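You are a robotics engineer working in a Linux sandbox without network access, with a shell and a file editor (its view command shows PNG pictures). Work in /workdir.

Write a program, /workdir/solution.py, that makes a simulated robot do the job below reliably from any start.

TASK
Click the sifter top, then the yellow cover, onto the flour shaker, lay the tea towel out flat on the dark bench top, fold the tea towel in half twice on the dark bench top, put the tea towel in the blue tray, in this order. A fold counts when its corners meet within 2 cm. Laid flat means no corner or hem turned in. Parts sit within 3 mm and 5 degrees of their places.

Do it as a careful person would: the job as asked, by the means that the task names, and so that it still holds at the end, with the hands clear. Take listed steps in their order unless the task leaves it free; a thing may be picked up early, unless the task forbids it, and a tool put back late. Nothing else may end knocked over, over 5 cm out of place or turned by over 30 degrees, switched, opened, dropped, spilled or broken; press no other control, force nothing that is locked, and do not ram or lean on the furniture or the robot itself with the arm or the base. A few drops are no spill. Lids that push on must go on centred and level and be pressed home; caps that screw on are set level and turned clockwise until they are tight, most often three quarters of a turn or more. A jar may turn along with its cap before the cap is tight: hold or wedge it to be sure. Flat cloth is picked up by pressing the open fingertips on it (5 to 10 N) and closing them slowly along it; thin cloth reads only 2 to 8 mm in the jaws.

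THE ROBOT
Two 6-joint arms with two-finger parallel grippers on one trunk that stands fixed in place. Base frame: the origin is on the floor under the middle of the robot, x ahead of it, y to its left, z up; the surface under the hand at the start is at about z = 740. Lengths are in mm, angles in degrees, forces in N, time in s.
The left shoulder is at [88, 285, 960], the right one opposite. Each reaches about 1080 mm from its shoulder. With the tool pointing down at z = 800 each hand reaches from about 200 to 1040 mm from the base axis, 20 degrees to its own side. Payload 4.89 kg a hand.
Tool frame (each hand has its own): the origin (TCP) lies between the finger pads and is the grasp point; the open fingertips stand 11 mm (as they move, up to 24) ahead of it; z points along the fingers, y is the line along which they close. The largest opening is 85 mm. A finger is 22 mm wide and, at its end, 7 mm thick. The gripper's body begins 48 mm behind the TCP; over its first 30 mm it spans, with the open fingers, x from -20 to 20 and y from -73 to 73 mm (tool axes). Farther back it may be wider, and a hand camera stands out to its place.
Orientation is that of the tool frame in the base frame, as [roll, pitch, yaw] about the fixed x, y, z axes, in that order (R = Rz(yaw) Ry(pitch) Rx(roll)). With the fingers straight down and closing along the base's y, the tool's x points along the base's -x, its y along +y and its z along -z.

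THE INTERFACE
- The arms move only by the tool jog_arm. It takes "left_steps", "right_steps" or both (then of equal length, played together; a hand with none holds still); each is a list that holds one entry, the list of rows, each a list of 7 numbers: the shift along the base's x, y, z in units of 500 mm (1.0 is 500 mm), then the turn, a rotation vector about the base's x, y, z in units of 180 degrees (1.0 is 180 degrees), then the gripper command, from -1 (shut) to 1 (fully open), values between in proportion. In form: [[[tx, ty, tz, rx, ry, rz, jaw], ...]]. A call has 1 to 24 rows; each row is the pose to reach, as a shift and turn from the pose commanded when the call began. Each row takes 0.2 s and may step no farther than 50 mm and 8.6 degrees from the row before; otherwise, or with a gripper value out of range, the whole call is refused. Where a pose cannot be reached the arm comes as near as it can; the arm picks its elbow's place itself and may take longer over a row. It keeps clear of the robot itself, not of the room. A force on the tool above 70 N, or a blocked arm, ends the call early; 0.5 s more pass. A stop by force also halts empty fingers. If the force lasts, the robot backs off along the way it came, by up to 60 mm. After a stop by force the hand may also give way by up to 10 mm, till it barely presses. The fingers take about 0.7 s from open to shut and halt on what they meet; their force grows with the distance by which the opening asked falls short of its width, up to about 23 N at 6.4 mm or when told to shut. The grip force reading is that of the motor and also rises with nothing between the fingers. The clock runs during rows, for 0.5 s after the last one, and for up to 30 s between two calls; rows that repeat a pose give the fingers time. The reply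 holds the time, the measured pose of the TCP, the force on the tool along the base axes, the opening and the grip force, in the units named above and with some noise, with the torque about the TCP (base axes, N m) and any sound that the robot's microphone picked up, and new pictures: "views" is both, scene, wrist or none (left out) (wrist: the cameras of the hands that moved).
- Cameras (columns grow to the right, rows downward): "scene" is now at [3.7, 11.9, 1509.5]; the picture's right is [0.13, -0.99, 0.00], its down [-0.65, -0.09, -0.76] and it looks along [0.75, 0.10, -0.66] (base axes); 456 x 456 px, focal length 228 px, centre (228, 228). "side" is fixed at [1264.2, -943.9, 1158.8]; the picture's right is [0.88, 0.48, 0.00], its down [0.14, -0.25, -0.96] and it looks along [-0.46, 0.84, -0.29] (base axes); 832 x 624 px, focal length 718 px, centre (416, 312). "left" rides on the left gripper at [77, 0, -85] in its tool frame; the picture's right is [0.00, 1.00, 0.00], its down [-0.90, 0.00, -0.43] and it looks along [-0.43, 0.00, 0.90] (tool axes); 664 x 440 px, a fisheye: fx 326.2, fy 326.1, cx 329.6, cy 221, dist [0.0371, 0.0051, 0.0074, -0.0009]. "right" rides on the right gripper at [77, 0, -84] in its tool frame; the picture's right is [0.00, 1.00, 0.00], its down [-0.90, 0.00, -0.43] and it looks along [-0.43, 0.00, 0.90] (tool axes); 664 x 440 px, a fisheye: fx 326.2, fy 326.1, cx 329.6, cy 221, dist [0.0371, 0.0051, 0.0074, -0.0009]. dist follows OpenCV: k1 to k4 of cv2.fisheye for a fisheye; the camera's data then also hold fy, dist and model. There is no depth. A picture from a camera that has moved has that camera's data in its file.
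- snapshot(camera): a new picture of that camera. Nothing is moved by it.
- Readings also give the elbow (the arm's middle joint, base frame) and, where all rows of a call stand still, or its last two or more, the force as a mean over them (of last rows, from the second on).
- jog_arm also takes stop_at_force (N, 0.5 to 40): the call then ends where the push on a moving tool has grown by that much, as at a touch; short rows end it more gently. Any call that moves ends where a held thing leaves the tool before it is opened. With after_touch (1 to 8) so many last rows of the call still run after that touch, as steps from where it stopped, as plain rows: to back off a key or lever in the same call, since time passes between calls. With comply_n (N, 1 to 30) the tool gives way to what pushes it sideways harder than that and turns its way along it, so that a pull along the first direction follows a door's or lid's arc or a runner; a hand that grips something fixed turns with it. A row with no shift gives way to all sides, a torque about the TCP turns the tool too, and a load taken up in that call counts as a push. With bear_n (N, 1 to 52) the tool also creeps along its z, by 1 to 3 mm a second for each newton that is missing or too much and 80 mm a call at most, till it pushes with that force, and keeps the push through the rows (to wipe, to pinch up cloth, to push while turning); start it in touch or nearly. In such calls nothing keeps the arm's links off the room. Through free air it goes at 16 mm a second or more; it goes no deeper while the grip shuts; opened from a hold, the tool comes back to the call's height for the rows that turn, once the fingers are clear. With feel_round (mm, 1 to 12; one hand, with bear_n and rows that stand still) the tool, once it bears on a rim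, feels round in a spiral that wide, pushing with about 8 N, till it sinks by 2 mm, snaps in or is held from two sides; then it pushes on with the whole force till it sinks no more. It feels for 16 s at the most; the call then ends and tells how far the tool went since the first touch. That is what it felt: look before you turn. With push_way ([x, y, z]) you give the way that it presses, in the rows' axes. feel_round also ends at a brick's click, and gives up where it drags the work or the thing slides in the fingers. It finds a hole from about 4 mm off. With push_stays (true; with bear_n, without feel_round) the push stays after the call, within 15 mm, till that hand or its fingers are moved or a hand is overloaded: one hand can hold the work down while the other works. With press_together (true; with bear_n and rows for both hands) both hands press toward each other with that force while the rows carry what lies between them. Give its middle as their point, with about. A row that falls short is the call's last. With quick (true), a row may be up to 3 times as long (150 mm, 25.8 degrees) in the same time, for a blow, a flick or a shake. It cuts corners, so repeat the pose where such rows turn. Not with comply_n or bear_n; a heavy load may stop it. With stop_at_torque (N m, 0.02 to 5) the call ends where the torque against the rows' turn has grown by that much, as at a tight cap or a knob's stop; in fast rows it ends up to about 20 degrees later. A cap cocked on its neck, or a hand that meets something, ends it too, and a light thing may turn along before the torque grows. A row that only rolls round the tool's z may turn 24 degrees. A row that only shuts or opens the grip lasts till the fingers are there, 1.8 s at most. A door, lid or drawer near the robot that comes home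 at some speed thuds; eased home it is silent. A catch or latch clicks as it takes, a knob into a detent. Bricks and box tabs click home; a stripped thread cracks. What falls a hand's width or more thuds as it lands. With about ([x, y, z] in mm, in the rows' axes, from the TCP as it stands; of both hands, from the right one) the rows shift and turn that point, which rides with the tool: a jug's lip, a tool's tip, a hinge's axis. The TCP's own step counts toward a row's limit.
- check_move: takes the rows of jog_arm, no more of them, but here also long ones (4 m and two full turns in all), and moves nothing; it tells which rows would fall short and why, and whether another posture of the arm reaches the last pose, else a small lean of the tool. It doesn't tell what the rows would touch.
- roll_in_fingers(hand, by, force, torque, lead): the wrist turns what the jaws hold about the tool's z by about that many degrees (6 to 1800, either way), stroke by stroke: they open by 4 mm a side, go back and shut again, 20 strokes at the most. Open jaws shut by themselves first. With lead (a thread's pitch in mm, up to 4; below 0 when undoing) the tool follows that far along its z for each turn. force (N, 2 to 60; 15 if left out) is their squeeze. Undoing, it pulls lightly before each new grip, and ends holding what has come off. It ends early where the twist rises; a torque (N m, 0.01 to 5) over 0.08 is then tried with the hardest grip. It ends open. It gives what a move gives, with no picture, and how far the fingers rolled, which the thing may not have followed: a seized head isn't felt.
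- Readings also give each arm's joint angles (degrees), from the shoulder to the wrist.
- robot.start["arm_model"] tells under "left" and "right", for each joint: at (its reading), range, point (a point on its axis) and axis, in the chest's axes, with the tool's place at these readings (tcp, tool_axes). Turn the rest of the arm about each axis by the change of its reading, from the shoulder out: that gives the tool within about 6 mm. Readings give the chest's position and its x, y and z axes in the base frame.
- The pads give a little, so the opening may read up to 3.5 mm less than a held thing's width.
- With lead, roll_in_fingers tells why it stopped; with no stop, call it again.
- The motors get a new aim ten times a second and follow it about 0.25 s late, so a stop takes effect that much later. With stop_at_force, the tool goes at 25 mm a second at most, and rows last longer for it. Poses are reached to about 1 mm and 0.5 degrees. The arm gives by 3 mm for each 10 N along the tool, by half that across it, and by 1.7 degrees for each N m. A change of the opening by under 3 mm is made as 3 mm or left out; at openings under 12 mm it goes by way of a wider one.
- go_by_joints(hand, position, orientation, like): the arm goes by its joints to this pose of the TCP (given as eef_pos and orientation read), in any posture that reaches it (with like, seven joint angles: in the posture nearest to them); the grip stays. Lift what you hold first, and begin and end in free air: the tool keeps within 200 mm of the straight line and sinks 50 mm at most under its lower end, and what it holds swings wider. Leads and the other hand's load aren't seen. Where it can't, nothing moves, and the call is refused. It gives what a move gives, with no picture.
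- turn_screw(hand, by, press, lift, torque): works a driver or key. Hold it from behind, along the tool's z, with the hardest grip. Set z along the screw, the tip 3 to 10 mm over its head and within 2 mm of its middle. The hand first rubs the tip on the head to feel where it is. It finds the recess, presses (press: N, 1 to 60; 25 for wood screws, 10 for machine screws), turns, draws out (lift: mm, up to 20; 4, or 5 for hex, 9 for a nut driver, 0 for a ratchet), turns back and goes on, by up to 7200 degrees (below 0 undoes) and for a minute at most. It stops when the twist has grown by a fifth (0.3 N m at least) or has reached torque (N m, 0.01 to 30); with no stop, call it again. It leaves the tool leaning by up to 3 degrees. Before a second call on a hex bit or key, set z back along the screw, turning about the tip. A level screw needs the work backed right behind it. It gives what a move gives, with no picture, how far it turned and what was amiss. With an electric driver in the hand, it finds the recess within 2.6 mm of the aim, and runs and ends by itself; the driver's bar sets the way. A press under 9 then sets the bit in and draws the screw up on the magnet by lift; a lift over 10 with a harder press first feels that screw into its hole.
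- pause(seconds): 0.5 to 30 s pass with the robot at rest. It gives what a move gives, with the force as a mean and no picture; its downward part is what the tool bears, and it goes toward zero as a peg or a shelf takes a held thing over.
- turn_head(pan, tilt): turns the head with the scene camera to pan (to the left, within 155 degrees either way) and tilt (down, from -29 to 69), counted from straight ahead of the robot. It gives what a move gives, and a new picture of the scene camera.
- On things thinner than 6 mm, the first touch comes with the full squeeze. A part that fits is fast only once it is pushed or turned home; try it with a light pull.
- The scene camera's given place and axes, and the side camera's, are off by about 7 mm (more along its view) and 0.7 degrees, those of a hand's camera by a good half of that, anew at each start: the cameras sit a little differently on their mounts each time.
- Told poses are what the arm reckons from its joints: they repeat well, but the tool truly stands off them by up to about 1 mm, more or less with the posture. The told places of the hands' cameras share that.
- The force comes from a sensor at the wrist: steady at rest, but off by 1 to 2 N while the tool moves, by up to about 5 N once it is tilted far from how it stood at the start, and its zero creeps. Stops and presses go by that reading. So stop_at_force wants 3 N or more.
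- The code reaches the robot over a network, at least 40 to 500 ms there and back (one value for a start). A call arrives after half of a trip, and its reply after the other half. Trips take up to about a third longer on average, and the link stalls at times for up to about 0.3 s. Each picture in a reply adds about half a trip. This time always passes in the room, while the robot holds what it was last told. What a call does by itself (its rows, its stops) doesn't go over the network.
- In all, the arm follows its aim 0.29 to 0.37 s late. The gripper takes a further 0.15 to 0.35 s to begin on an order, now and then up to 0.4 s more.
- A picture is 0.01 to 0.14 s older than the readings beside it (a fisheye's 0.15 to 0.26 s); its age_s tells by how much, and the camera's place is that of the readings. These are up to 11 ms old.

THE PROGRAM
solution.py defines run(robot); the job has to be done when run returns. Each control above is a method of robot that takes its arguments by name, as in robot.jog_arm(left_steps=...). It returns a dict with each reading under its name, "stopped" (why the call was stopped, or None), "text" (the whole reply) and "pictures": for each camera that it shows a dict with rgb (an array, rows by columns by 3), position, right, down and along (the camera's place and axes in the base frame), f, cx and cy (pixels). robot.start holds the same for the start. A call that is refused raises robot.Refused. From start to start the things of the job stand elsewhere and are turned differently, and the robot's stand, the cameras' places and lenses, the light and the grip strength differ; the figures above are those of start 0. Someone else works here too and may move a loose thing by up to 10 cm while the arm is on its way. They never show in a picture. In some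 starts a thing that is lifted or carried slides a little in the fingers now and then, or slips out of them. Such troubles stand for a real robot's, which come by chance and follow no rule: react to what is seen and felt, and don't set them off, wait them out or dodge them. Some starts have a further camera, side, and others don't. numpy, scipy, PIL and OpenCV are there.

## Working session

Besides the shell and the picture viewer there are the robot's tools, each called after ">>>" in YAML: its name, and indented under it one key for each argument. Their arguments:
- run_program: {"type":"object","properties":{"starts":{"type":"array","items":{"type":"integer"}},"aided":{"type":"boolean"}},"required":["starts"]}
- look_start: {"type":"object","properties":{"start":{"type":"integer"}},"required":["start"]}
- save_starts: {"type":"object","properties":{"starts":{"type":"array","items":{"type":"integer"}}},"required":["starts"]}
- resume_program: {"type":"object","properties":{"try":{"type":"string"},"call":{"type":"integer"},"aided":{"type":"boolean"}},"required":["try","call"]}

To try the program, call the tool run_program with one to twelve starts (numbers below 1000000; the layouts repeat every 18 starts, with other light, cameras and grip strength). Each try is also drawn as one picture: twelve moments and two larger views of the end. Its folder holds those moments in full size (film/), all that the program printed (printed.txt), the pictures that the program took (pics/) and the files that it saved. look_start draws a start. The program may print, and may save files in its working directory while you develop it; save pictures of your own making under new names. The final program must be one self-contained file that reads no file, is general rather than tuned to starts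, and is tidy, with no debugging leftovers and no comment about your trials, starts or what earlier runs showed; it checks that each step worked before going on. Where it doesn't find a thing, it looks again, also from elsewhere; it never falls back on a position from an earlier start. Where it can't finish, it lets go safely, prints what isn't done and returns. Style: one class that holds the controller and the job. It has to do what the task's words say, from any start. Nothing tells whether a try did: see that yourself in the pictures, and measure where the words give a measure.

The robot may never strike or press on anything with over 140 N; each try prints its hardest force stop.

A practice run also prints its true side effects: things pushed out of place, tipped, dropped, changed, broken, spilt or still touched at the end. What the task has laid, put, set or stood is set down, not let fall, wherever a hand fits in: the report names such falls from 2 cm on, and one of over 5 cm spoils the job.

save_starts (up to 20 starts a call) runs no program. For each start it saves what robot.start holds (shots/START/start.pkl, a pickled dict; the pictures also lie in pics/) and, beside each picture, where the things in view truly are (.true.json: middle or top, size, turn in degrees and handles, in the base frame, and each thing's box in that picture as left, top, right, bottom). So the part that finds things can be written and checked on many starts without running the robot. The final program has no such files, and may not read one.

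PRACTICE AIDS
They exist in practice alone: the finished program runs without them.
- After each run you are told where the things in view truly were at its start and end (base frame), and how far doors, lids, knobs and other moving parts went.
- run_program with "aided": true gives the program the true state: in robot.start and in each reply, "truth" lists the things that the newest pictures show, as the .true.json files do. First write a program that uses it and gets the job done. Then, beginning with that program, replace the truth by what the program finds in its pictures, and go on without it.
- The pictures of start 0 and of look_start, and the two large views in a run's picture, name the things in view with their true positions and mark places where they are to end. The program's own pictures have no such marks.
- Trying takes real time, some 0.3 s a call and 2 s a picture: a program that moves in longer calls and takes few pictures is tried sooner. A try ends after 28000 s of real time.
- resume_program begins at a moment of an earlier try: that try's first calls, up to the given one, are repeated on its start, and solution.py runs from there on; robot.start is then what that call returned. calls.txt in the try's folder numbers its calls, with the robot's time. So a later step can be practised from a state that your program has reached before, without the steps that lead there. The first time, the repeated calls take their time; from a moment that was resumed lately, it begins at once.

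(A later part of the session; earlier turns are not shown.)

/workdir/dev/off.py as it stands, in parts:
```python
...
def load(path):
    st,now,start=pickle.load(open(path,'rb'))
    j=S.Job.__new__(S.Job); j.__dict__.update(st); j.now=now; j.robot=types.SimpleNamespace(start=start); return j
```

```bash
cd /workdir/dev; cat p2_vision.py p3_lids.py p5_job.py devwrap.py r2.py r11.py
```

```text
    # ---------------------------------------------------------------- seeing

    def picture(self, hand):
        """A picture of the hand's camera, corrected for its mount, with a mask of what the fingers leave clear."""
        picture = remounted(self.robot.snapshot(camera=hand)["pictures"][hand], self.mount_error[hand])
        clear = clear_of_fingers(picture, *self.pose(hand), self.opening(hand), hand in self.held)
        return dict(picture, hand=hand, clear=clear)

    def against_wood(self, picture, box, height=0.0, step=1.0):
        """Plan view in log ratios to the bench's own colour, as red, green, blue and where it is in view."""
        colours, seen = plan_view(picture, (600, 1100, -380, 680), step=6.0)
        colours = colours[seen]
        warmth, redness = colours[:, 0] - colours[:, 2], colours[:, 0] - colours[:, 1]
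        brown = colours[(warmth > 0.02) & (warmth < 0.5) & (redness > 0.04) & (redness < 0.35)]
        if len(brown) < 50:
            raise RuntimeError("the bench is not in view")
        wood = np.median(brown[brown[:, 1] <= np.percentile(brown[:, 1], 70)], axis=0)
        colours, seen = plan_view(picture, box, height, step)
        return (*np.moveaxis(colours - wood, -1, 0), seen)

    def grain_matches(self, first, second, size=56, slack=20):
        """Pixels in two pictures that show the same patches of wood grain."""
        middle = (first["position"] + second["position"]) / 2
        box = (600, 980, middle[1] - 300, middle[1] + 300)
        grain, usable = [], True
        for picture in (first, second):
            red, green, blue, seen = self.against_wood(picture, box)
            usable = usable & seen & (np.abs(green) < 0.45) & (np.abs(red - blue) < 0.22)
            colours = np.dstack([red, green, blue])
            grain.append(cv2.GaussianBlur(colours, (0, 0), 1.5) - cv2.GaussianBlur(colours, (0, 0), 6))
        pairs = []
        for i, j in itertools.product(*(range(slack, n - size - slack, size // 2) for n in usable.shape)):
            if not usable[i - 4:i + size + 4, j - 4:j + size + 4].all():
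                continue
            fit = cv2.matchTemplate(grain[1][i - slack:i + size + slack, j - slack:j + size + slack],
                                    grain[0][i:i + size, j:j + size], cv2.TM_CCOEFF_NORMED)
            u, v = np.unravel_index(fit.argmax(), fit.shape)
            if fit[u, v] > 0.5 and 0 < min(u, v) and max(u, v) < 2 * slack:
                fine = [(a - c) / (2 * (a - 2 * b + c)) for a, b, c in (fit[u - 1:u + 2, v], fit[u, v - 1:v + 2])]
                point = at((box[0] + i + size / 2, box[2] + j + size / 2), 0)
                pairs.append((point, point + [u + fine[0] - slack, v + fine[1] - slack, 0]))
        pairs = np.reshape(pairs, (-1, 2, 3))
        return to_pixels(first, pairs[:, 0]), to_pixels(second, pairs[:, 1])

    def calibrate(self, pictures):
        """Find how the hand cameras sit on their mounts, so that the wood grain agrees between the pictures."""
        links = [(a, b, *self.grain_matches(a, b)) for a, b in itertools.combinations(pictures, 2)]

        def misfit(errors):
            error = dict(zip(HANDS, errors.reshape(2, 6)))
            gaps = [to_plane(remounted(a, error[a["hand"]]), in_a, BENCH_Z)
                    - to_plane(remounted(b, error[b["hand"]]), in_b, BENCH_Z) for a, b, in_a, in_b in links if len(in_a)]
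            return np.concatenate([gap[:, :2].ravel() for gap in gaps] + [0.05 * errors])

        errors = least_squares(misfit, np.zeros(12), loss="soft_l1").x
        errors = least_squares(misfit, errors, loss="cauchy", f_scale=0.7).x
        self.mount_error = dict(zip(HANDS, errors.reshape(2, 6)))
        return [remounted(picture, self.mount_error[picture["hand"]]) for picture in pictures]

    def find_bench(self, picture):
        """The front edge and the left end are where the brown of the wood ends."""
        box = (540, 900, 150, 900)
        red, _, blue, seen = self.against_wood(picture, box)
        warmth = np.where(seen, np.clip(red - blue, -0.3, 0.1), np.nan)

        def steepest_rise(profile):
            rise = np.nan_to_num(np.convolve(profile, np.r_[np.ones(6), -np.ones(6)], "valid"))
            return int(rise.argmax()) + 5.5

        self.front = box[0] + steepest_rise(np.ma.masked_invalid(warmth[:140, :400]).mean(1).filled(np.nan))
        self.left_end = box[3] - 1 - steepest_rise(np.ma.masked_invalid(warmth[80:, :400:-1]).mean(0).filled(np.nan))

    def find_tray(self, picture):
        """Note the corners of the tray's rim if the whole of it is in view."""
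        box = (self.front - 40, self.front + 520, picture["position"][1] - 380, picture["position"][1] + 380)
        red, _, blue, seen = self.against_wood(picture, box, TRAY_HEIGHT, 2.0)
        on_bench = np.arange(len(red))[:, None] * 2.0 > 40
        mask = cv2.morphologyEx((seen & on_bench & (blue - red > 0.45)).astype(np.uint8), cv2.MORPH_OPEN, disc(2))
        for outline in outlines(mask)[:1]:
            rectangle = cv2.minAreaRect(outline * 2.0)
            if 215 < min(rectangle[1]) < 260 and 280 < max(rectangle[1]) < 325:
                self.tray = cv2.boxPoints(rectangle).astype(float) + [box[0], box[2]]
                return True
        return False

    def height_of(self, name):
        return SEATED_TOP[self.lids_on[-1]] if name == "shaker" and self.lids_on else PARTS[name]["height"]

    def face_of(self, name):
        """The part whose top face shows from above."""
        return self.lids_on[-1] if name == "shaker" and self.lids_on else name

    def spot_part(self, name, pictures):
        """Rough place of a part: a disc of its colour on which the pictures agree at its height."""
        step, face = 2.0, self.face_of(name)
        box = (self.front, self.front + 500, self.tray[:, 1].max(), self.left_end)
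        x, y = np.meshgrid(np.arange(box[0], box[1], step), np.arange(box[2], box[3], step), indexing="ij")
        total, views, darkest = 0.0, 0, np.inf
        for picture in pictures:
            red, green, blue, seen = self.against_wood(picture, box, self.height_of(name), step)
            if face == "cover":
                alike = (green > 0.35) & (green - blue > 0.1) & (red - green < 0.1)
            else:
                alike = ((blue - red > 0.21) | (green > 0.55)) & (blue - red < 0.54) & (red - green < -0.08)
            in_view = disc_mean(seen, 20 / step) > 0.9
            share = (disc_mean(alike, 26 / step) - 2 * (disc_mean(alike, 60 / step) - 0.42).clip(0)
                     - 10 * disc_mean(red - green > 0.25, 22 / step) - 0.15 * (y > self.left_end - 70))
            total, views = total + in_view * share, views + in_view
            darkest = np.minimum(darkest, np.where(in_view, disc_mean(green, 14 / step), np.inf))
        score = total / np.maximum(views, 1) - 0.1 * (views < len(pictures))
        score[(darkest > 0.12) == (face == "shaker")] -= 0.3
        for other, place in self.places.items():
            if other != name:
                score[np.hypot(x - place[0], y - place[1]) < 45] = 0
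        best = cv2.GaussianBlur(score.astype(np.float32), (0, 0), 2).argmax()
        return at((x.flat[best], y.flat[best]), 0) if score.flat[best] > 0.6 else None

    def fit_rim(self, picture, face, near, height, slack=12.0):
        """Exact middle of a part's top face close to a place, or None if its edge does not show there."""
        angles = np.radians(np.arange(0, 360, 5))
        ring = np.c_[np.cos(angles), np.sin(angles), np.zeros_like(angles)]
        grey = np.log(picture["rgb"][..., :2].mean(-1, dtype=np.float32) + 5)
        centre = at(near, height)
        for span, step in ((slack, 1.0), (1.2, 0.2)):
            ticks = np.arange(-span, span + step / 2, step)
            centres = centre + np.array([(dx, dy, 0) for dx in ticks for dy in ticks])
            contrast = 0
            for radius, weight in PARTS[face]["edge"]:
                pixels = to_pixels(picture, centres[:, None] + radius * ring).astype(np.float32)
                contrast = contrast + weight * cv2.remap(grey, pixels[..., 0], pixels[..., 1], cv2.INTER_CUBIC)
            best = np.tanh(contrast / (0.5 if face == "cover" else 0.2)).mean(1).argmax()
            centre, support = centres[best], (contrast[best] > 0.015).mean()
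        return at(centre, 0) if support > 0.72 else None

    def find_towel(self, picture, height=1.0):
        """Outline of the bright patch on the bench that has the most red checks, or None."""
        step = 1.5
        box = (self.front + 2, self.front + 600, self.tray[:, 1].min() - 60, self.left_end - 8)
        red, green, blue, seen = self.against_wood(picture, box, height, step)
        bright = np.maximum(red, 0.8 * blue) + 0.4 * (red - green).clip(0)
        bare = (seen & (cv2.dilate(np.uint8(bright > 0.55), disc(4)) == 0)).astype(np.float32)
        sheen = cv2.blur(bright * bare, (31, 31)) / np.maximum(cv2.blur(bare, (31, 31)), 0.01)
        cloth = seen & (bright > 0.33 + 0.6 * sheen.clip(0, 0.35)) & (blue - red < 0.5)
        cloth = cv2.morphologyEx(cloth.astype(np.uint8), cv2.MORPH_CLOSE, disc(3))
        count, patches = cv2.connectedComponents(cv2.morphologyEx(cloth, cv2.MORPH_OPEN, disc(1)))
        checks = np.bincount(patches[(red - green > 0.3) & (patches > 0)], minlength=count)
        if checks.max() < 30:
            return None
        return outlines(patches == checks.argmax())[0].astype(float) * step + [box[0], box[2]]

    # ---------------------------------------------------------------- the bench and the shaker

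    def right_rest(self):
        """Pose from which the right hand sees the tray and is out of the left hand's way."""
        y = -260.0 if self.tray is None else self.tray[:, 1].mean() - 120
        return at((745, y), 350), fingers_down(15), OPEN

    def survey(self):
        """Calibrate the hand cameras and find the bench, the tray and the three parts."""
        pictures, self.mount_error = [], {hand: np.zeros(6) for hand in HANDS}
        self.move({LEFT: (at((720, 430), 370), fingers_down(), OPEN),
                   RIGHT: (at((730, -40), 270), fingers_down(75), OPEN)}, rest=1)
        pictures += [self.picture(hand) for hand in HANDS]
        self.move({LEFT: (at((780, 330), 260), fingers_down(-80)), RIGHT: self.right_rest()}, rest=1)
        pictures += [self.picture(hand) for hand in HANDS]
        self.move({LEFT: (at((780, 290), 380), fingers_down())}, rest=1)
        pictures = self.calibrate(pictures + [self.picture(LEFT)])
        self.find_bench(pictures[0])
        if not self.find_tray(pictures[3]):
            self.search_tray()
        for name in ("cover", "shaker", "sifter"):
            self.note_place(name, self.spot_part(name, pictures[0::4]))
        return True

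    def search_tray(self):
        position, rotation, jaw = self.right_rest()
        for shift in ((0, 0, 0), (40, 90, 20), (-50, 60, 50), (40, -90, 20), (-50, -60, 50), (80, 0, 30)):
            goal = position + shift
            self.travel({RIGHT: (goal, self.leaning_to_reach(RIGHT, goal, 15), jaw)}, 150)
            if self.find_tray(self.picture(RIGHT)):
                return
        raise RuntimeError("the tray is not to be seen")

    def note_place(self, name, place):
        if place is None:
            self.places.pop(name, None)
        else:
            self.places[name] = place

    def search_parts(self, attempt):
        """Look over the bench afresh, from other places each time."""
        x = (740, 800, 700)[attempt % 3]
        pictures = []
        for y in (self.left_end - 250, self.left_end - (430, 400, 600)[attempt % 3]):
            self.travel({LEFT: (at((x, y), 340), self.leaning_to_reach(LEFT, at((x, y), 340), 0))}, 180)
            pictures.append(self.picture(LEFT))
        loose = [name for name in ("cover", "shaker", "sifter") if name not in self.lids_on and name != self.carried()]
        self.places = {}
        for name in loose:
            self.note_place(name, self.spot_part(name, pictures))

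    def carried(self):
        return self.in_hand if LEFT in self.held else None

    def locate(self, name, yaw=0.0):
        """Exact place of a part, seen from close above it."""
        for attempt in range(4):
            if name in self.places:
                over = at(self.places[name] + 45 * heading(yaw), self.height_of(name) / 4 + 150)
                self.travel({LEFT: (over, self.leaning_to_reach(LEFT, over, yaw))}, 155)
                picture = self.picture(LEFT)
                place = self.fit_rim(picture, self.face_of(name), self.places[name], self.height_of(name), 15.0)
                if place is not None:
                    self.places[name] = place
                    return place
            self.search_parts(attempt)
        raise RuntimeError(f"the {name} is not to be seen")

    def choose_grip(self, stations, opening, ignore):
        """Yaw and lean of the left hand that suit all the TCP stations: in reach and clear of the other parts."""
        best, least = None, np.inf
        for lean in (0, 8, -8, 16, -16, 22, -22, 28, -28):
            for yaw in range(-120, 121, 15):
                rotation = fingers_down(yaw, lean)
                gap = min(self.clearance(station, rotation, opening, ignore) for station in stations)
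                cost = abs(lean) + 0.03 * abs(yaw) + 3 * max(0, 18 - gap)
                if cost < least and all(self.reaches(LEFT, station + lift * UP, rotation)
                                        for station in stations for lift in (0, 70)):
                    best, least = (yaw, lean), cost
        if best is None:
            raise RuntimeError("no grip is in reach")
        return best

    def take_part(self, name, tip_height, goal):
        """Grip a part in a way that suits its goal too; gives the TCP's offset from its foot, and the hand's yaw."""
        width = 2 * PARTS["sifter" if name == "shaker" else name]["radius"]
        wide = width + 18
        for _ in range(4):
            place = self.locate(name)
            yaw, lean = self.choose_grip([foot + (tip_height + tip_reach(width)) * UP for foot in (place, goal)],
                                         wide, (name,))
            rotation = fingers_down(yaw, lean)
            offset = (tip_height + 11 * np.sin(np.radians(abs(lean)))) * UP - rotation.apply([0, 0, tip_reach(width)])
            self.travel({LEFT: (place + offset + 75 * UP, rotation, wide)}, 155)
            place = self.fit_rim(self.picture(LEFT), self.face_of(name), place, self.height_of(name), 6.0)
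            if place is None:
                continue
            self.places[name] = place
            if not self.move({LEFT: [(place + offset + 45 * UP,), (place + offset,)]}, step=15, rest=1, stop_at_force=8):
                continue
            self.set_jaws({LEFT: [0]})
            if abs(self.opening(LEFT) - width + 1.5) < 3.5:
                self.held[LEFT], self.in_hand = width - 8, name
                self.taken_from = self.places.pop(name), self.pose(LEFT)[0] - place
                return self.pose(LEFT)[0] - place, yaw
            self.let_go({LEFT: wide})
        raise RuntimeError(f"the {name} could not be gripped")

    def set_down(self, foot, offset):
        """Lower the part in the left hand until the bench bears it, and leave it there."""
        self.move({LEFT: (foot + offset - 12 * UP,)}, step=6, stop_at_force=4)
        self.places[self.in_hand] = foot
        self.let_go({LEFT: 78})
        self.move({LEFT: (self.aim[LEFT][0] + 50 * UP,)})

    def press(self, force, **options):
        self.move({LEFT: (None,)}, rest=2, bear_n=force, push_way=[0, 0, -1], **options)

    def seat_lid(self, name, offset, yaw):
        """Push the lid in the hand onto the shaker; True if it has snapped on or sits deep enough to let go."""
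        rotation, seat = self.aim[LEFT][1], SEATED_TOP[name] - PARTS[name]["height"]
        for _ in range(3):
            self.move({LEFT: (at(self.aim[LEFT][0], max(self.aim[LEFT][0][2] - BENCH_Z, 155)),)})
            foot = self.locate("shaker", yaw) + offset
            self.move({LEFT: (foot + (self.height_of("shaker") + 25) * UP, rotation)}, step=30, rest=1)
            if self.move({LEFT: (foot + (seat - 6) * UP,)}, step=5, stop_at_force=5):
                continue
            self.press(17)
            if not self.snaps and self.pose(LEFT)[0][2] > foot[2] + seat + 3:
                self.press(17, feel_round=6)
            return self.snaps > 0 or self.pose(LEFT)[0][2] < foot[2] + seat + 3
        return False

    def press_home(self, name):
        """Press on the middle of the lid with shut fingertips; True once it has been heard to snap."""
        rotation = self.aim[LEFT][1]
        top = at(self.places["shaker"], SEATED_TOP[name] + 3) - rotation.apply([0, 0, REACH_OF_TIPS])
        self.move({LEFT: (top + 30 * UP,)})
        self.set_jaws({LEFT: [0]})
        for force in (30, 45):
            touched = not self.move({LEFT: (top - 10 * UP,)}, step=5, stop_at_force=5)
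            if touched:
                self.press(force)
            self.move({LEFT: (top + 35 * UP, rotation)})
            if self.snaps or not touched:
                break
        return touched and self.snaps > 0

    def click_on(self, name):
        """Carry a lid to the shaker and click it on. One that slipped out right above it may only need the press."""
        shaker = self.places["shaker"] if "shaker" in self.places else self.locate("shaker")
        slipped = self.in_hand == name and name not in self.places and np.linalg.norm((self.aim[LEFT][0] - shaker)[:2]) < 35
        if not (slipped and self.press_home(name)):
            self.snaps = 0
            offset, yaw = self.take_part(name, 3.0, shaker + (SEATED_TOP[name] - PARTS[name]["height"]) * UP)
            if not self.seat_lid(name, offset, yaw):
                raise RuntimeError(f"the {name} did not go onto the shaker")
            self.let_go({LEFT: 78})
            if not self.press_home(name):
                raise RuntimeError(f"the {name} did not snap on")
        self.lids_on.append(name)
        return True

    def shift_shaker(self, goal):
        """Move the capped shaker just clear of the bench, round the left of the towel, without turning it."""
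        offset, _ = self.take_part("shaker", 76.0, goal)
        start = self.pose(LEFT)[0] - offset
        bend = at(min(start, goal, key=lambda foot: foot[1]), 0) + [0, min(120, abs(goal[1] - start[1])), 0]
        self.move({LEFT: [(foot + offset + 6 * UP,) for foot in (start, bend, goal)]}, step=30, rest=1)
        self.set_down(goal, offset)

    def clear_bench(self):
        """Stand the shaker aside if it is where the towel needs room."""
        place = self.locate("shaker")
        if place[0] < 830 or place[1] < self.towel_side() + 570:
            if self.shaker_home is None:
                self.shaker_home = place
            self.shift_shaker(at((self.front + 350, self.left_end - 125), 0))
        return True

    def return_shaker(self):
        if self.shaker_home is not None and np.linalg.norm(self.locate("shaker") - self.shaker_home) > 15:
            self.shift_shaker(self.shaker_home)
            return False
        return True

    # ---------------------------------------------------------------- the job

    def let_part_go(self):
        """Set down on the bench a part that is still held, and take the left hand up."""
        if LEFT in self.held:
            foot, offset = self.taken_from
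            self.travel({LEFT: (foot + offset + 20 * UP, self.aim[LEFT][1])}, 155)
            self.set_down(foot, offset)
        self.let_go({LEFT: 78})
        self.move({LEFT: (at(self.aim[LEFT][0], max(155, self.aim[LEFT][0][2] - BENCH_Z)),)})

    def persist(self, step, recover, tries):
        """Run a step until it gives True, getting the hands free after each mishap."""
        for _ in range(tries):
            try:
                if step():
                    return True
            except (RuntimeError, self.robot.Refused) as trouble:
                print("Trying again:", trouble)
                self.note(str(trouble))
                try:
                    recover()
                except (RuntimeError, self.robot.Refused) as trouble:
                    print("While letting go:", trouble)
        return False

    def work(self):
        stages = [("survey the bench", self.survey, self.let_part_go, 3),
                  ("click the sifter top on", lambda: self.click_on("sifter"), self.let_part_go, 5),
                  ("click the cover on", lambda: self.click_on("cover"), self.let_part_go, 5),
                  ("make room for the towel", self.clear_bench, self.let_part_go, 4),
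                  ("lay out, fold and put away the towel", self.work_on_towel, self.hands_off, 45),
                  ("stand the shaker back", self.return_shaker, self.let_part_go, 3)]
        for index, (_, step, recover, tries) in enumerate(stages):
            if not self.persist(step, recover, tries):
                print("Not done:", "; ".join(stage[0] for stage in stages[index:]))
                return
            self.checkpoint("stage%d" % index)
        self.move({LEFT: (at(self.aim[LEFT][0], 200),)})
        print("Done.")



import pickle, time, traceback, sys
np.set_printoptions(precision=1, suppress=True, linewidth=200)
T0 = time.time()
STARTS = {552:0,527:1,537:2,553:3,331:4,575:5,529:6,523:7,307:8,522:9,633:10,534:11,639:12,618:13,334:14,492:15,461:16,623:17}
class Spy:
    def __init__(s, robot):
        s.robot = robot; s.start = robot.start; s.Refused = robot.Refused; s.n = 0; s.truth = {}; s.t = robot.start.get("t", 0)
        s.note(robot.start); s.log = open("log.txt", "w"); s.notes = open("notes.txt", "w")
    def note(s, r):
        for x in r.get("truth") or []: s.truth[x["name"]] = x
    def __getattr__(s, name):
        f = getattr(s.robot, name)
        def call(**kw):
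            r = f(**kw); s.n += 1; s.note(r); s.t = r.get("t", s.t)
            fr = [x.name for x in traceback.extract_stack()[:-1] if x.filename.endswith("solution.py") and x.name not in ("run", "play", "move", "call", "work")]
            if name != "snapshot":
                extra = [l for l in r["text"].split("\n") if not l.startswith(("left_", "right_", "t:", "chest", "head", "left joints", "right joints", "stops so", "hardest"))]
                print(s.n, "t=%.1f" % s.t, ">".join(fr[-3:]), {k: v for k, v in kw.items() if "steps" not in k}, *[f"| {h[0]} {r[h+'_eef_pos']} F{r[h+'_wrist_force']} w{r[h+'_gripper_width']} g{r[h+'_grasp_force']}" for h in HANDS if h + "_steps" in kw], extra or "", file=s.log, flush=True)
            else: print(s.n, "snapshot", kw, ">".join(fr[-3:]), file=s.log, flush=True)
            return r
        return call
class Dev(Job):
    def picture(s, hand):
        p = super().picture(hand)
        who = [x.name for x in traceback.extract_stack()[:-1]][-1]
        tag = "%03d_%s_%s" % (s.robot.n, hand[0], who)
        pickle.dump(dict(pic=p, truth=dict(s.robot.truth), state=s.state(), pose=s.pose(hand)), open(tag + ".pkl", "wb"))
        s.last_tag = tag
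        return p
    def state(s): return {k: v for k, v in s.__dict__.items() if k not in ("robot", "now")}
    def checkpoint(s, name):
        print("CHECKPOINT", name, "call", s.robot.n, "t=%.0f" % s.robot.t, "real %.0f" % (time.time() - T0), file=s.robot.notes, flush=True)
        pickle.dump((s.state(), s.now, {k: v for k, v in s.robot.start.items() if k != "pictures"}), open("cp_%s.pkl" % name, "wb"))
    def restore(s, path):
        st, now, start = pickle.load(open(path, "rb")); s.__dict__.update(st); s.now = now; s.robot.start = start
def make(robot):
    spy = Spy(robot)
    if "arm_model" not in spy.start: spy.start = dict(spy.start, arm_model=None)
    j = Dev(spy); j.cams = tuple(c for c in ("side",) if c in (robot.start.get("pictures") or {"side": 0})); j.var = STARTS.get(int(robot.start["left_eef_pos"][0]), -1)
    return j
LIMIT = [1e9]; VERBOSE = [False]
def _note(s, tag, *vals):
    t = s.robot.truth.get("tea towel")
    txt = ""
    if t and tag in ("look", "tray", "laid", "bared", "trail"):
        c = np.array(t["own_corners"])
        txt = "| open %.2f top %d" % (t["lies_open"], t["top_z"] - 740)
        if t["lies_open"] > 0.66: txt += " sides %s" % np.linalg.norm(c - np.roll(c, -1, 0), axis=1).astype(int)
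        elif tag in ("look", "tray"): txt += " gaps %s" % sorted(int(np.linalg.norm(a - b)) for a, b in itertools.combinations(c, 2))
    if tag in ("look", "tray"): vals = [v for v in vals if np.ndim(v) < 2]
    print("%s #%d t%.0f" % (tag, s.robot.n, s.robot.t), *[str(np.round(v).astype(int).tolist()).replace(" ", "") if not isinstance(v, str) else v for v in vals], txt, file=s.robot.notes, flush=True)
    if tag == "look" and s.robot.t > LIMIT[0] and vals[0] == "None": raise TimeoutError("limit")
Dev.note = _note
def _shot(s, tag, cam="side"):
    if cam not in s.cams: return
    r = s.robot.snapshot(camera=cam)
    t = s.robot.truth.get("tea towel")
    if t and VERBOSE[0]: corners_now(s, tag)
    cv2.imwrite("s%03d_%s.jpg" % (s.robot.n, tag), r["pictures"][cam]["rgb"][:, :, ::-1])
Dev.shot = _shot
Dev.cams = ("side",)
def resume(j, robot, path, held=()):
    now = robot.start
    j.restore(path); j.now = now
    j.aim = {h: j.pose(h) for h in HANDS}
    j.jaw = {h: (0 if h in held else j.opening(h)) for h in HANDS}
    j.held = {h: 0.6 for h in held}
def resume_at(j, robot, run, tag):
    import glob
    resume(j, robot, "/workdir/runs/%s/cp_%s.pkl" % (run, "lids" if run < "030" else "stage3"))
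    st = pickle.load(open(glob.glob("/workdir/runs/%s/%s*.pkl" % (run, tag))[0], "rb"))["state"]
    j.__dict__.update({k: v for k, v in st.items() if k not in ("aim", "jaw", "held")})
def look(j, h=1.0):
    picture, outline = j.look_at_towel(h); corners, misfit = quadrangle(outline)
    j.note("look", str(times_folded(corners, misfit)), side_lengths(corners), misfit, np.linalg.norm(corners[:, None] - outline, axis=2).min(1))
    j.pic, j.outline = picture, outline
    return corners
def corners_now(j, tag):
    c = np.array(j.robot.truth["tea towel"]["own_corners"]) - [0, 0, 740]
    print("   ", tag, c.round().astype(int).tolist(), "top", j.robot.truth["tea towel"]["top_z"] - 740, "tips", [(j.tips(h) - [0, 0, 740]).round().astype(int).tolist() for h in HANDS], file=j.robot.notes, flush=True)
def run(robot):
    j = make(robot)
    LIMIT[0] = 540
    try:
        j.work()
        j.checkpoint("end")
    except TimeoutError: pass
    except Exception:
        print(traceback.format_exc()[-400:], file=j.robot.notes, flush=True)
def grab(j, hand, name):
    cv2.imwrite("c_%03d_%s.jpg" % (j.robot.n, name), j.picture(hand)["rgb"][:, :, ::-1]); corners_now(j, name)
def closeup(j, c, tag):
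    j.travel({RIGHT: (at((c[0][0] + 25, c[0][1] + 5), 58), fingers_down(90, 35), OPEN)}, 130)
    grab(j, RIGHT, tag)
def fold2(self, corners):
    near, far = corners[[0, 3]].mean(0), corners[1:3].mean(0)
    middle, across, goals = (near + far) / 2, unit(far - near), {}
    for hand, spot, width, height in ((RIGHT, near + 20 * across, 50, 14), (LEFT, far - 15 * across, 48, 15)):
        rotation = fingers_down(bearing(across), -SIDE[hand] * SPLAY[hand])
        goals[hand] = (at(spot, height) - rotation.apply([0, 0, tip_reach(width)]), rotation, width)
    self.travel({RIGHT: (goals[RIGHT][0] + [-50, 0, 25], *goals[RIGHT][1:])}, 110)
    self.pinch({LEFT: goals[LEFT]}, (10,))
    self.move({LEFT: (self.aim[LEFT][0] + 35 * UP,)}, step=6, rest=1)
    grab(self, RIGHT, "lift55")
    self.move({RIGHT: [(goals[RIGHT][0] + [0, 0, 25],), (goals[RIGHT][0],)]}, step=12, rest=1)
    self.set_jaws({RIGHT: [38, 26, 14, 0]}); self.grip([RIGHT])
    grab(self, RIGHT, "pinched")
    span = np.linalg.norm((self.tips(LEFT) - self.tips(RIGHT))[:2]) + 3
    stages = [(110, bearing(across))] + [(235, yaw) for yaw in np.linspace(bearing(across), 90, 9)]
    self.move({hand: [self.tips_at(hand, at(middle, height) + side * span / 2 * heading(yaw), yaw, splay=-side * SPLAY[hand])
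                      for height, yaw in stages] for hand, side in SIDE.items()}, step=25)
    self.lay_away({hand: self.towel_side() + 120 + side * span / 2 for hand, side in SIDE.items()}, 205, self.front + 235, 0)
    self.release(HANDS, -15)
def jog(self, hand, point, way, depth, yaw):
    self.touch_down({hand: (*self.tips_at(hand, at(point - 20 * way, 4), yaw), 0)}, 3)
    for part in (13 + depth - 8, 8):
        self.move({hand: (self.aim[hand][0] + [*(part * way), 0],)}, step=3, rest=1, bear_n=3)
        self.shot("jog"); corners_now(self, "jog")
    self.move({hand: [(self.aim[hand][0] + [*(-12 * way), 3],), (self.aim[hand][0] + [*(-12 * way), 60],)]}, step=12)
    self.shot("off"); corners_now(self, "off")
def run(robot):
    j = make(robot); j.cams = ("side",)
    try:
        resume_at(j, robot, "017_start0", "126")
        j.fold_once(look(j)); c = look(j, 3.5); corners_now(j, "f1")
        fold2(j, c)
        c = look(j, 8.5); corners_now(j, "f2"); o = j.outline
        end = o[o[:, 0] < o[:, 0].min() + 35]; y = end[:, 1].min(); x = end[end[:, 1] < y + 40, 0].min()
        j.move({LEFT: j.left_rest()})
        closeup(j, c, "a")
        jog(j, RIGHT, np.array([x, y + 14]), np.array([1.0, 0]), 22, 90)
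        jog(j, RIGHT, np.array([x + 32, y]), np.array([0, 1.0]), 16, 0)
        closeup(j, c, "b")
        c = look(j, 8.5)
        VERBOSE[0] = True
        j.put_in_tray(c); corners_now(j, "tray")
    except Exception:
        print(traceback.format_exc()[-400:], file=j.robot.notes, flush=True)
```

```bash
cd /workdir/dev; ls ../runs | awk -F_ '{print $1}' | uniq -c | tr '\n' ';'; echo; cat f2stat.py flatstat.py corn.py nn.py; python3 f2stat.py 040 041 042 043 044 045 2>&1 | tail -40; cat ../runs/053_start0/notes.txt
```

```text
      1 002;      1 003;      1 004;      1 005;      1 006;      1 007;      6 008;      9 009;      9 010;      6 011;      6 012;      6 013;      4 014;      1 015;      8 016;     12 017;      1 018;      1 019;      1 020;      1 021;      1 022;      1 023;      1 024;      1 025;      1 026;      1 027;      1 028;      1 029;      1 030;      1 031;      1 032;      1 033;      1 034;      1 035;      1 036;      1 037;     12 038;      1 039;      1 040;      1 041;      1 042;      1 043;      1 044;      1 045;      1 046;      1 047;      1 048;      1 049;      1 050;      1 051;      1 052;      1 053;
import sys,glob,pickle,re,numpy as np
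np.set_printoptions(precision=0,suppress=True,linewidth=220)
for run in sys.argv[1:]:
  for d in sorted(glob.glob(f'/workdir/runs/{run}_*'),key=lambda d:int(d.split('start')[1])):
    L=open(d+'/notes.txt').read().splitlines()
    for i,l in enumerate(L):
        m=re.match(r'look #(\d+) t\d+ 1 ',l)
        if not m: continue
        def C(n):
            t=pickle.load(open(glob.glob(f'{d}/{int(n):03d}_*.pkl')[0],'rb'))['truth']['tea towel']; c=np.array(t['own_corners'],float); c[:,2]-=740; return c
        c=C(m.group(1)); c=c[np.argsort(c[:,1]//250*1000+c[:,2])]
        print(d.split('/')[-1],'F1 (low,top | low,top)',c.round().astype(int).tolist())
        for k in L[i+1:i+9]:
            if k.startswith(('pinch','slack')): print('    ',k)
            m=re.match(r'look #(\d+) ',k)
            if m:
                c=C(m.group(1)); c=c[np.argsort(c[:,2])]; print('     F2',c.round().astype(int).tolist()); break
import sys,glob,pickle,numpy as np
sys.path.insert(0,'/workdir')
from solution import *
np.set_printoptions(precision=0,suppress=True,linewidth=200)
class R: pass
r=R(); r.start=pickle.load(open('/workdir/shots/0/start.pkl','rb'))
j=Job(r)
for run in sys.argv[1:]:
  for f in sorted(glob.glob(f'/workdir/runs/{run}*/*look_at_towel.pkl')):
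    d=pickle.load(open(f,'rb')); t=d['truth'].get('tea towel')
    if not t or t['lies_open']<0.93: continue
    j.__dict__.update(d['state']); o=j.find_towel(d['pic'],1.0)
    c,m=quadrangle(o); C=np.array(t['own_corners'])
    gap=np.linalg.norm(c[:,None]-o,axis=2).min(1)
    k=np.linalg.norm(c[:,None]-C[:,:2],axis=2).argmin(1)
    print(f.split('/')[-2][4:].ljust(8),f.split('/')[-1][:3],'%.2f'%t['lies_open'],side_lengths(c),'m%2.0f'%m,'gap',gap,'true',np.linalg.norm(c-C[k,:2],axis=1),'z',C[k,2]-740,'k',k)
import sys,glob,pickle,cv2,numpy as np
sys.path.insert(0,'/workdir/dev')
from geo import ortho
rows=[]
for a in sys.argv[1:]:
  for f in sorted(glob.glob('/workdir/runs/'+a+'*.pkl')):
    d=pickle.load(open(f,'rb')); p=d['pic']; c=np.array(d['truth']['tea towel']['own_corners'],float); m=c.mean(0)
    order=np.argsort(np.arctan2(c[:,1]-m[1],c[:,0]-m[0])); ims=[]
    for k in order:
        box=(c[k,0]-40,c[k,0]+40,c[k,1]-40,c[k,1]+40)
        im=cv2.resize(ortho(p,*box,742,0.5)[:,:,::-1],(160,160)).copy(); cv2.circle(im,(80,80),2,(0,200,0) if k%2==0 else (255,0,0),-1)
        cv2.putText(im,'z%d'%(c[k,2]-740),(120,154),0,0.45,(0,255,0),1); ims.append(im)
    r=np.hstack(ims+[ims[0][:,:8]*0]); cv2.putText(r,f.split('/')[-2][4:]+' '+f.split('/')[-1][:3],(3,14),0,0.45,(0,255,255),1); rows.append(r)
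if len(rows)%2: rows.append(rows[0]*0)
cv2.imwrite('/workdir/tmp/a.png',np.vstack([np.hstack(rows[i:i+2]) for i in range(0,len(rows),2)]))
import sys,glob,re
run=sys.argv[1]
for d in sorted(glob.glob(f'/workdir/runs/{run}_*'),key=lambda d:int(d.split('start')[1])):
    out=[]
    for l in open(d+'/notes.txt').read().splitlines():
        if l.startswith('CHECKPOINT'):
            w=l.split()
            if w[1]=='end': out.append('END '+w[4]+' r'+w[6])
            continue
        m=re.match(r'(.*?) #(\d+) t(\d+) ?(.*)',l)
        if not m: out.append(l.strip()[:90]); continue
        tag,n,t,rest=m.groups(); op=re.search(r'open ([\d.]+)',rest); val=rest.split('|')[0].strip()
        if tag=='pinch': continue
        if tag=='trail': out.append(f'T#{n}:{val}')
        elif tag=='laid': out.append(f'laid#{n}:{val}')
        elif tag=='stretch':
            if int(val.split()[0])>8: out.append('str'+val.replace(' ',',').replace('False','-').replace('True','taut'))
        elif tag=='turned': out.append(f'TURN#{n}:{val}')
        elif tag=='slack': out.append('slack')
        elif tag=='hem': out.append('hem'+val.replace(' ',','))
        elif tag in('look','tray'):
            full=op and (float(op.group(1))>0.9 or not val.startswith('None') or (out and out[-1].startswith(('L0','L1'))))
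            k='L'+val.split()[0].replace('None','') if tag=='look' else 'TRAY'
            out.append(f'{k}#{n}'+(f'({op.group(1)[1:] if op.group(1)<"1" else "1"}' if op else '(')+(' '+' '.join(val.split()[1 if tag=='look' else 0:])+re.sub(r'.*top (\d+)',r' h\1',rest).replace(', ',',').replace('sides ','').replace('gaps ','g') if full else '')+')')
        else: out.append('!'+tag[:46]+'#'+n)
    print(d.split('start')[1]+':',' '.join(out))
040_start0 F1 (low,top | low,top) [[809, -69, 1], [809, -77, 5], [806, 364, 1], [809, 357, 2]]
041_start0 F1 (low,top | low,top) [[809, -69, 1], [809, -77, 5], [806, 364, 1], [809, 357, 2]]
042_start0 F1 (low,top | low,top) [[615, -76, 1], [610, -66, 3], [613, 360, 1], [611, 366, 2]]
     pinch #22 t301 [28,23] [28,23] 
     F2 [[604, -32, 1], [623, -44, 1], [607, -37, 1], [606, -28, 3]]
043_start0 F1 (low,top | low,top) [[615, -76, 1], [610, -66, 3], [613, 361, 1], [611, 366, 2]]
     pinch #24 t297 [23,23] [32,22] 
     slack #31 t328 [69,5] 
     pinch #32 t330 [32,23] [48,17] 
     F2 [[623, -34, 1], [611, -28, 3], [610, -20, 3], [606, -20, 5]]
044_start0 F1 (low,top | low,top) [[617, -76, 1], [612, -66, 3], [613, 360, 1], [612, 366, 3]]
     slack #24 t300 [55,3] 
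     pinch #25 t302 [23,23] [32,23] 
     slack #32 t335 [71,4] 
     pinch #33 t337 [32,22] [32,22] 
045_start0 F1 (low,top | low,top) [[616, -77, 1], [611, -67, 3], [613, 360, 1], [612, 365, 3]]
     slack #24 t301 [37,7] 
     pinch #25 t303 [120,18] [32,22] 
     F2 [[625, 15, 1], [605, 0, 1], [572, 144, 5], [578, 83, 6]]
look #3 t252 0 [313,431,314,427] 4 [3,1,4,4] | open 0.97 top 9 sides [311 426 311 426]
pinch #8 t265 [23,23] [23,19] 
look #19 t284 1 [154,427,157,440] 9 [9,4,3,8] | open 0.51 top 14 gaps [5, 11, 427, 432, 437, 442]
    f1 [[616, -77, 1], [611, -67, 3], [612, 365, 3], [613, 360, 1]] top 14.0 tips [[767, 180, 376], [745, -367, 326]]
pinch #25 t300 [32,23] 
    lift55 [[644, -67, 1], [638, -58, 3], [631, 348, 3], [631, 343, 1]] top 65.0 tips [[739, 144, 53], [577, 144, 36]]
slack #34 t327 [48,5] 
slack #39 t336 [48,5] 
pinch #44 t346 [48,5] 
    pinched [[630, -44, 1], [625, -35, 3], [623, 331, 2], [624, 329, 1]] top 65.0 tips [[739, 144, 53], [628, 144, 10]]
look #57 t371 2 [218,153,217,164] 14 [14,1,4,4] | open 0.26 top 22 gaps [5, 7, 7, 18, 21, 26]
    f2 [[634, -51, 2], [653, -61, 1], [639, -49, 4], [633, -44, 4]] top 22.0 tips [[767, 180, 376], [745, -367, 326]]
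    a [[634, -51, 2], [653, -61, 1], [639, -49, 4], [633, -44, 4]] top 22.0 tips [[698, 430, 276], [662, -43, 39]]
    jog [[652, -50, 3], [656, -61, 1], [652, -49, 9], [650, -43, 4]] top 22.0 tips [[698, 430, 276], [638, -36, 0]]
    jog [[662, -49, 3], [666, -59, 1], [662, -48, 9], [660, -42, 4]] top 31.0 tips [[698, 430, 276], [645, -36, 0]]
    off [[650, -51, 3], [654, -61, 1], [644, -49, 6], [641, -45, 5]] top 22.0 tips [[698, 430, 276], [633, -36, 60]]
    jog [[646, -44, 2], [654, -43, 1], [640, -38, 10], [640, -38, 8]] top 23.0 tips [[698, 430, 276], [663, -50, 0]]
    jog [[645, -36, 1], [654, -35, 1], [639, -30, 9], [639, -30, 7]] top 23.0 tips [[698, 430, 276], [662, -43, 0]]
    off [[644, -39, 3], [651, -43, 1], [638, -35, 5], [637, -32, 4]] top 21.0 tips [[698, 430, 276], [662, -55, 60]]
    b [[644, -39, 3], [651, -43, 1], [638, -35, 5], [637, -32, 4]] top 21.0 tips [[698, 430, 276], [662, -42, 37]]
look #83 t414 2 [212,156,217,160] 8 [8,1,4,5] | open 0.26 top 21 gaps [3, 7, 8, 9, 15, 18]
pinch #92 t432 [39,23] [44,23] 
tray #99 t451 [227,151,207,160] 4 | open 0.26 top 26 gaps [7, 7, 8, 170, 172, 177]
    tray [[662, -307, 16], [786, -181, 5], [669, -307, 14], [664, -300, 15]] top 26.0 tips [[698, 430, 276], [745, -368, 326]]
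```

```bash
cd /workdir/dev; python3 nn.py 038; python3 - <<'E'
import pickle,glob
f=sorted(glob.glob('/workdir/runs/053_start0/*.pkl'))[0]
print(pickle.load(open(f,'rb'))['truth']['tea towel'])
E
```

```text
19: L#59(.19) slack T#71:395 T#85:376 T#99:409 L#115(.55) hem5,-1 str9,-,382 laid#134:437 L#142(.96 [315,417,309,442] 17 h19 [303 432 316 370]) hem4,-1 str23,taut,370 laid#162:443 L#170(.98 [314,420,314,444] 20 h17 [304 437 315 364]) TURN#179:338 str84,-,374 laid#198:438 L0#206(1 [319,434,315,438] 5 h10 [312 426 313 437]) L1#222(.51 [155,439,158,436] 5 h10 g[3,8,429,431,436,438]) L2#240(.27 [218,153,218,167] 8 h17 g[4,9,11,12,20,22]) TRAY#256(.26 [220,156,225,164] 5 h20 g[4,8,9,11,17,18]) END t=562 r1926
21: !the left hand lost its load#19 !the sifter is not to be seen#43 !the sifter is not to be seen#69 !the sifter is not to be seen#95 !the sifter is not to be seen#121 END t=177 r289
22: L#49(.17) T#60:425 T#74:405 T#88:423 slack !the jaws caught no cloth#94 L#99(.36) T#111:479 L#127(.56) hem5,-1 str37,taut,360 laid#147:361 L#150(.73) hem14,1 str32,-,383 L#168(.76) hem2,-1 laid#186:435 L0#194(.98 [315,430,315,437] 4 h8 [312 436 314 433]) L1#210(.51 [155,439,157,434] 5 h13 g[5,5,433,437,438,442]) L#228(.29 [248,153,204,207] 37 h30 g[5,23,91,93,103,105]) T#239:340 T#253:367 T#267:377 slack slack L#293(.47)
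23: L#59(.20) T#70:391 T#84:481 L#100(.56) hem1,-1 laid#118:416 L#126(.89) hem2,1 L#143(.94 [292,439,283,422] 10 h29 [275 414 292 437]) TURN#152:280 str142,taut,344 laid#173:441 L#181(.87) hem3,1 L#198(.89) TURN#207:241 slack str181,taut,242 laid#228:346 L#231(.64) slack T#243:478 L#259(.54)
25: L#59(.20) T#70:392 T#84:371 T#98:491 L#114(.58) hem2,-1 slack laid#133:440 L#141(.99 [315,434,316,434] 11 h12 [302 427 311 429]) hem3,-1 laid#159:435 L#167(1 [315,438,315,433] 11 h11 [301 426 309 429]) hem4,-1 laid#185:438 L#193(.99 [316,435,317,436] 11 h17 [304 429 302 421]) hem3,-1 laid#211:436 L#219(1 [317,436,316,436] 12 h10 [304 429 311 424]) hem2,-1 laid#237:439 L#245(.99 [315,438,315,438] 12 h10 [306 427 310 424]) hem3,-1 laid#263:438 L#271(1 [314,436,317,434] 11 h11 [303 427 310 431])
27: L#59(.18) T#69:400 !the jaws caught no cloth#77 L#82(.34) T#94:441 L#110(.51) hem8,-1 str35,taut,351 laid#130:393 L#133(.67) hem10,1 str26,taut,366 L#152(.87) hem4,-1 laid#170:433 L0#178(.98 [316,434,313,434] 6 h9 [313 434 314 429]) L1#194(.51 [156,435,155,433] 5 h10 g[2,3,433,434,436,437]) slack slack L#222(.26) T#232:414 T#245:364 T#258:411 L#274(.52)
30: L#59(.17) T#70:390 T#84:442 L#100(.34) T#111:484 L#127(.42) hem7,-1 str35,-,382 laid#146:436 L#154(.99 [309,433,315,436] 15 h10 [296 414 312 435]) TURN#163:435 laid#181:434 L0#189(.99 [314,435,315,435] 5 h11 [311 434 310 436]) L1#205(.51 [156,436,158,434] 8 h12 g[3,17,424,426,437,439]) L#223(.27 [212,154,245,188] 25 h33 g[15,25,56,68,71,80]) T#234:320 T#248:380 T#262:332 L#278(.41)
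31: L#59(.18) slack T#71:424 T#85:399 T#99:416 L#115(.28) T#126:446 L#142(.55) hem3,-1 str22,-,365 laid#161:443 L0#169(.98 [312,430,313,433] 6 h11 [301 433 313 427]) L#185(.50 [150,448,156,430] 14 h16 g[22,26,408,423,432,447]) slack T#197:420 slack T#212:354 T#226:391 L#242(.51)
32: L#59(.18) slack slack T#73:363 T#87:375 T#101:379 !the jaws caught no cloth#106 L#111(.33) T#122:412 T#136:461 L#152(.47) T#163:338 T#177:290 T#191:307 L#208(.28)
33: L#59(.19) T#70:417 T#84:447 L#100(.50) T#111:429 T#125:349 T#139:364 L#155(.54) hem10,-1 str14,-,381 laid#174:77 L#177(.55) hem10,-1 slack laid#196:437 L#204(.96 [298,431,319,434] 21 h22 [250 434 289 401]) TURN#213:320 slack str102,-,385 laid#234:437 L#242(.92 [309,388,312,455] 29 h40 [299 389 276 423]) hem3,1 str18,taut,371 L#261(.89)
34: L#49(.19) T#60:423 T#74:459 L#90(.59) hem1,-1 laid#108:392 L#111(.78) hem8,1 L#128(.85) hem1,-1 laid#146:433 L0#154(1 [313,437,316,433] 4 h11 [307 430 317 434]) L1#170(.50 [156,440,156,432] 6 h12 g[4,25,418,422,437,441]) L2#188(.26 [219,157,216,159] 4 h19 g[6,14,14,17,18,19]) TRAY#204(.26 [207,153,217,152] 5 h27 g[6,7,8,8,11,12]) END t=487 r1444
35: L#59(.18) T#70:374 T#84:403 T#98:414 L#114(.56) hem8,-1 str55,taut,324 laid#134:226 L#137(.41) hem6,1 slack L#155(.53) hem7,-1 str32,-,382 laid#174:437 L#182(.78) hem1,1 slack L#200(.91 [288,437,299,429] 18 h30 [260 423 251 434]) hem4,-1 laid#218:437 L0#226(1 [316,436,316,439] 6 h10 [316 438 310 432]) L1#242(.50 [157,438,156,434] 4 h11 g[4,6,434,435,438,439]) L#260(.28 [215,161,246,182] 31 h32 g[9,9,69,71,76,78])
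{'name': 'tea towel', 'centre': [769.0, 131.0, 741.0], 'corners': [[920.0, -91.0, 741.0], [932.0, 335.0, 741.0], [621.0, 353.0, 741.0], [609.0, -73.0, 741.0]], 'top_z': 749.0, 'own_corners': [[920.0, -91.0, 741.0], [609.0, -73.0, 741.0], [621.0, 353.0, 741.0], [932.0, 335.0, 741.0]], 'lies_open': 0.97}
```

```bash
cd /workdir/dev; cat > skew.py <<'E'
import sys,glob,pickle,re,numpy as np
np.set_printoptions(precision=0,suppress=True,linewidth=220)
for run in sys.argv[1:]:
  for d in sorted(glob.glob(f'/workdir/runs/{run}_*'),key=lambda d:int(d.split('start')[1])):
    L=[re.match(r'look #(\d+) t\d+ (\w+) ',l) for l in open(d+'/notes.txt').read().splitlines()]
    L=[(int(m.group(1)),m.group(2)) for m in L if m]
    def C(n):
        t=pickle.load(open(glob.glob(f'{d}/{int(n):03d}_*.pkl')[0],'rb'))['truth']['tea towel']; c=np.array(t['own_corners'],float); c[:,2]-=740; return c
    for (n,s),(n2,s2) in zip(L,L[1:]):
        if s!='0': continue
        c=C(n); m=c.mean(0); k=np.argsort(np.arctan2(c[:,1]-m[1],c[:,0]-m[0])); c=c[k]; f=C(n2)[k]
        nr,fr,fl,nl=c[:,:2]; along=(fl-fr+nl-nr); along/=np.linalg.norm(along)
        print(d.split('/')[-1].ljust(12),'rot %.1f'%np.degrees(np.arctan2(-along[0],along[1])),'far-near along: R %.0f L %.0f'%((fr-nr)@along,(fl-nl)@along),'| f1 far-near: R',f[1]-f[0],'L',f[2]-f[3],s2)
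E
python3 skew.py 038 040 042 045 046 047 048 049 050 051 052 053
```

```text
038_start19  rot 0.2 far-near along: R 10 L -1 | f1 far-near: R [-1.  7.  4.] L [-1.  2.  3.] 1
038_start22  rot 0.1 far-near along: R 6 L 3 | f1 far-near: R [0. 4. 4.] L [0. 5. 2.] 1
038_start27  rot -0.5 far-near along: R 6 L 1 | f1 far-near: R [-1.  3.  2.] L [1. 1. 2.] 1
038_start30  rot -0.6 far-near along: R 4 L 6 | f1 far-near: R [-3.  2.  1.] L [12. 13. -2.] 1
038_start31  rot 1.2 far-near along: R 11 L 6 | f1 far-near: R [16. 15.  4.] L [10. 24.  1.] None
038_start34  rot 1.9 far-near along: R -12 L -8 | f1 far-near: R [ 16. -19.   3.] L [ 1. -4.  1.] 1
038_start35  rot -0.8 far-near along: R 4 L -2 | f1 far-near: R [-6.  1.  2.] L [ 1. -4.  1.] 1
042_start0   rot -1.6 far-near along: R -9 L -9 | f1 far-near: R [  5. -10.  -2.] L [ 2. -6. -1.] 1
045_start0   rot -1.6 far-near along: R -9 L -9 | f1 far-near: R [  5. -10.  -2.] L [ 1. -5. -2.] 1
046_start0   rot -1.6 far-near along: R -9 L -9 | f1 far-near: R [-6. -9.  4.] L [-10.  -3.   1.] 1
047_start0   rot -1.6 far-near along: R -9 L -9 | f1 far-near: R [-7. -8.  5.] L [-7. -7. -1.] 1
048_start0   rot -1.6 far-near along: R -9 L -9 | f1 far-near: R [ -7. -12.   4.] L [-8. -6.  0.] None
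049_start0   rot -1.6 far-near along: R -9 L -9 | f1 far-near: R [-6. -7.  4.] L [-7. -3.  1.] 1
050_start0   rot -1.6 far-near along: R -9 L -9 | f1 far-near: R [-6. -7.  3.] L [-9. -3.  1.] 1
051_start0   rot -1.6 far-near along: R -9 L -9 | f1 far-near: R [  4. -10.  -2.] L [ 2. -6. -1.] 1
052_start0   rot -1.6 far-near along: R -9 L -9 | f1 far-near: R [  5. -10.  -2.] L [ 2. -5. -1.] 1
053_start0   rot -1.6 far-near along: R -9 L -9 | f1 far-near: R [  5. -10.  -2.] L [ 1. -5. -2.] 1
```

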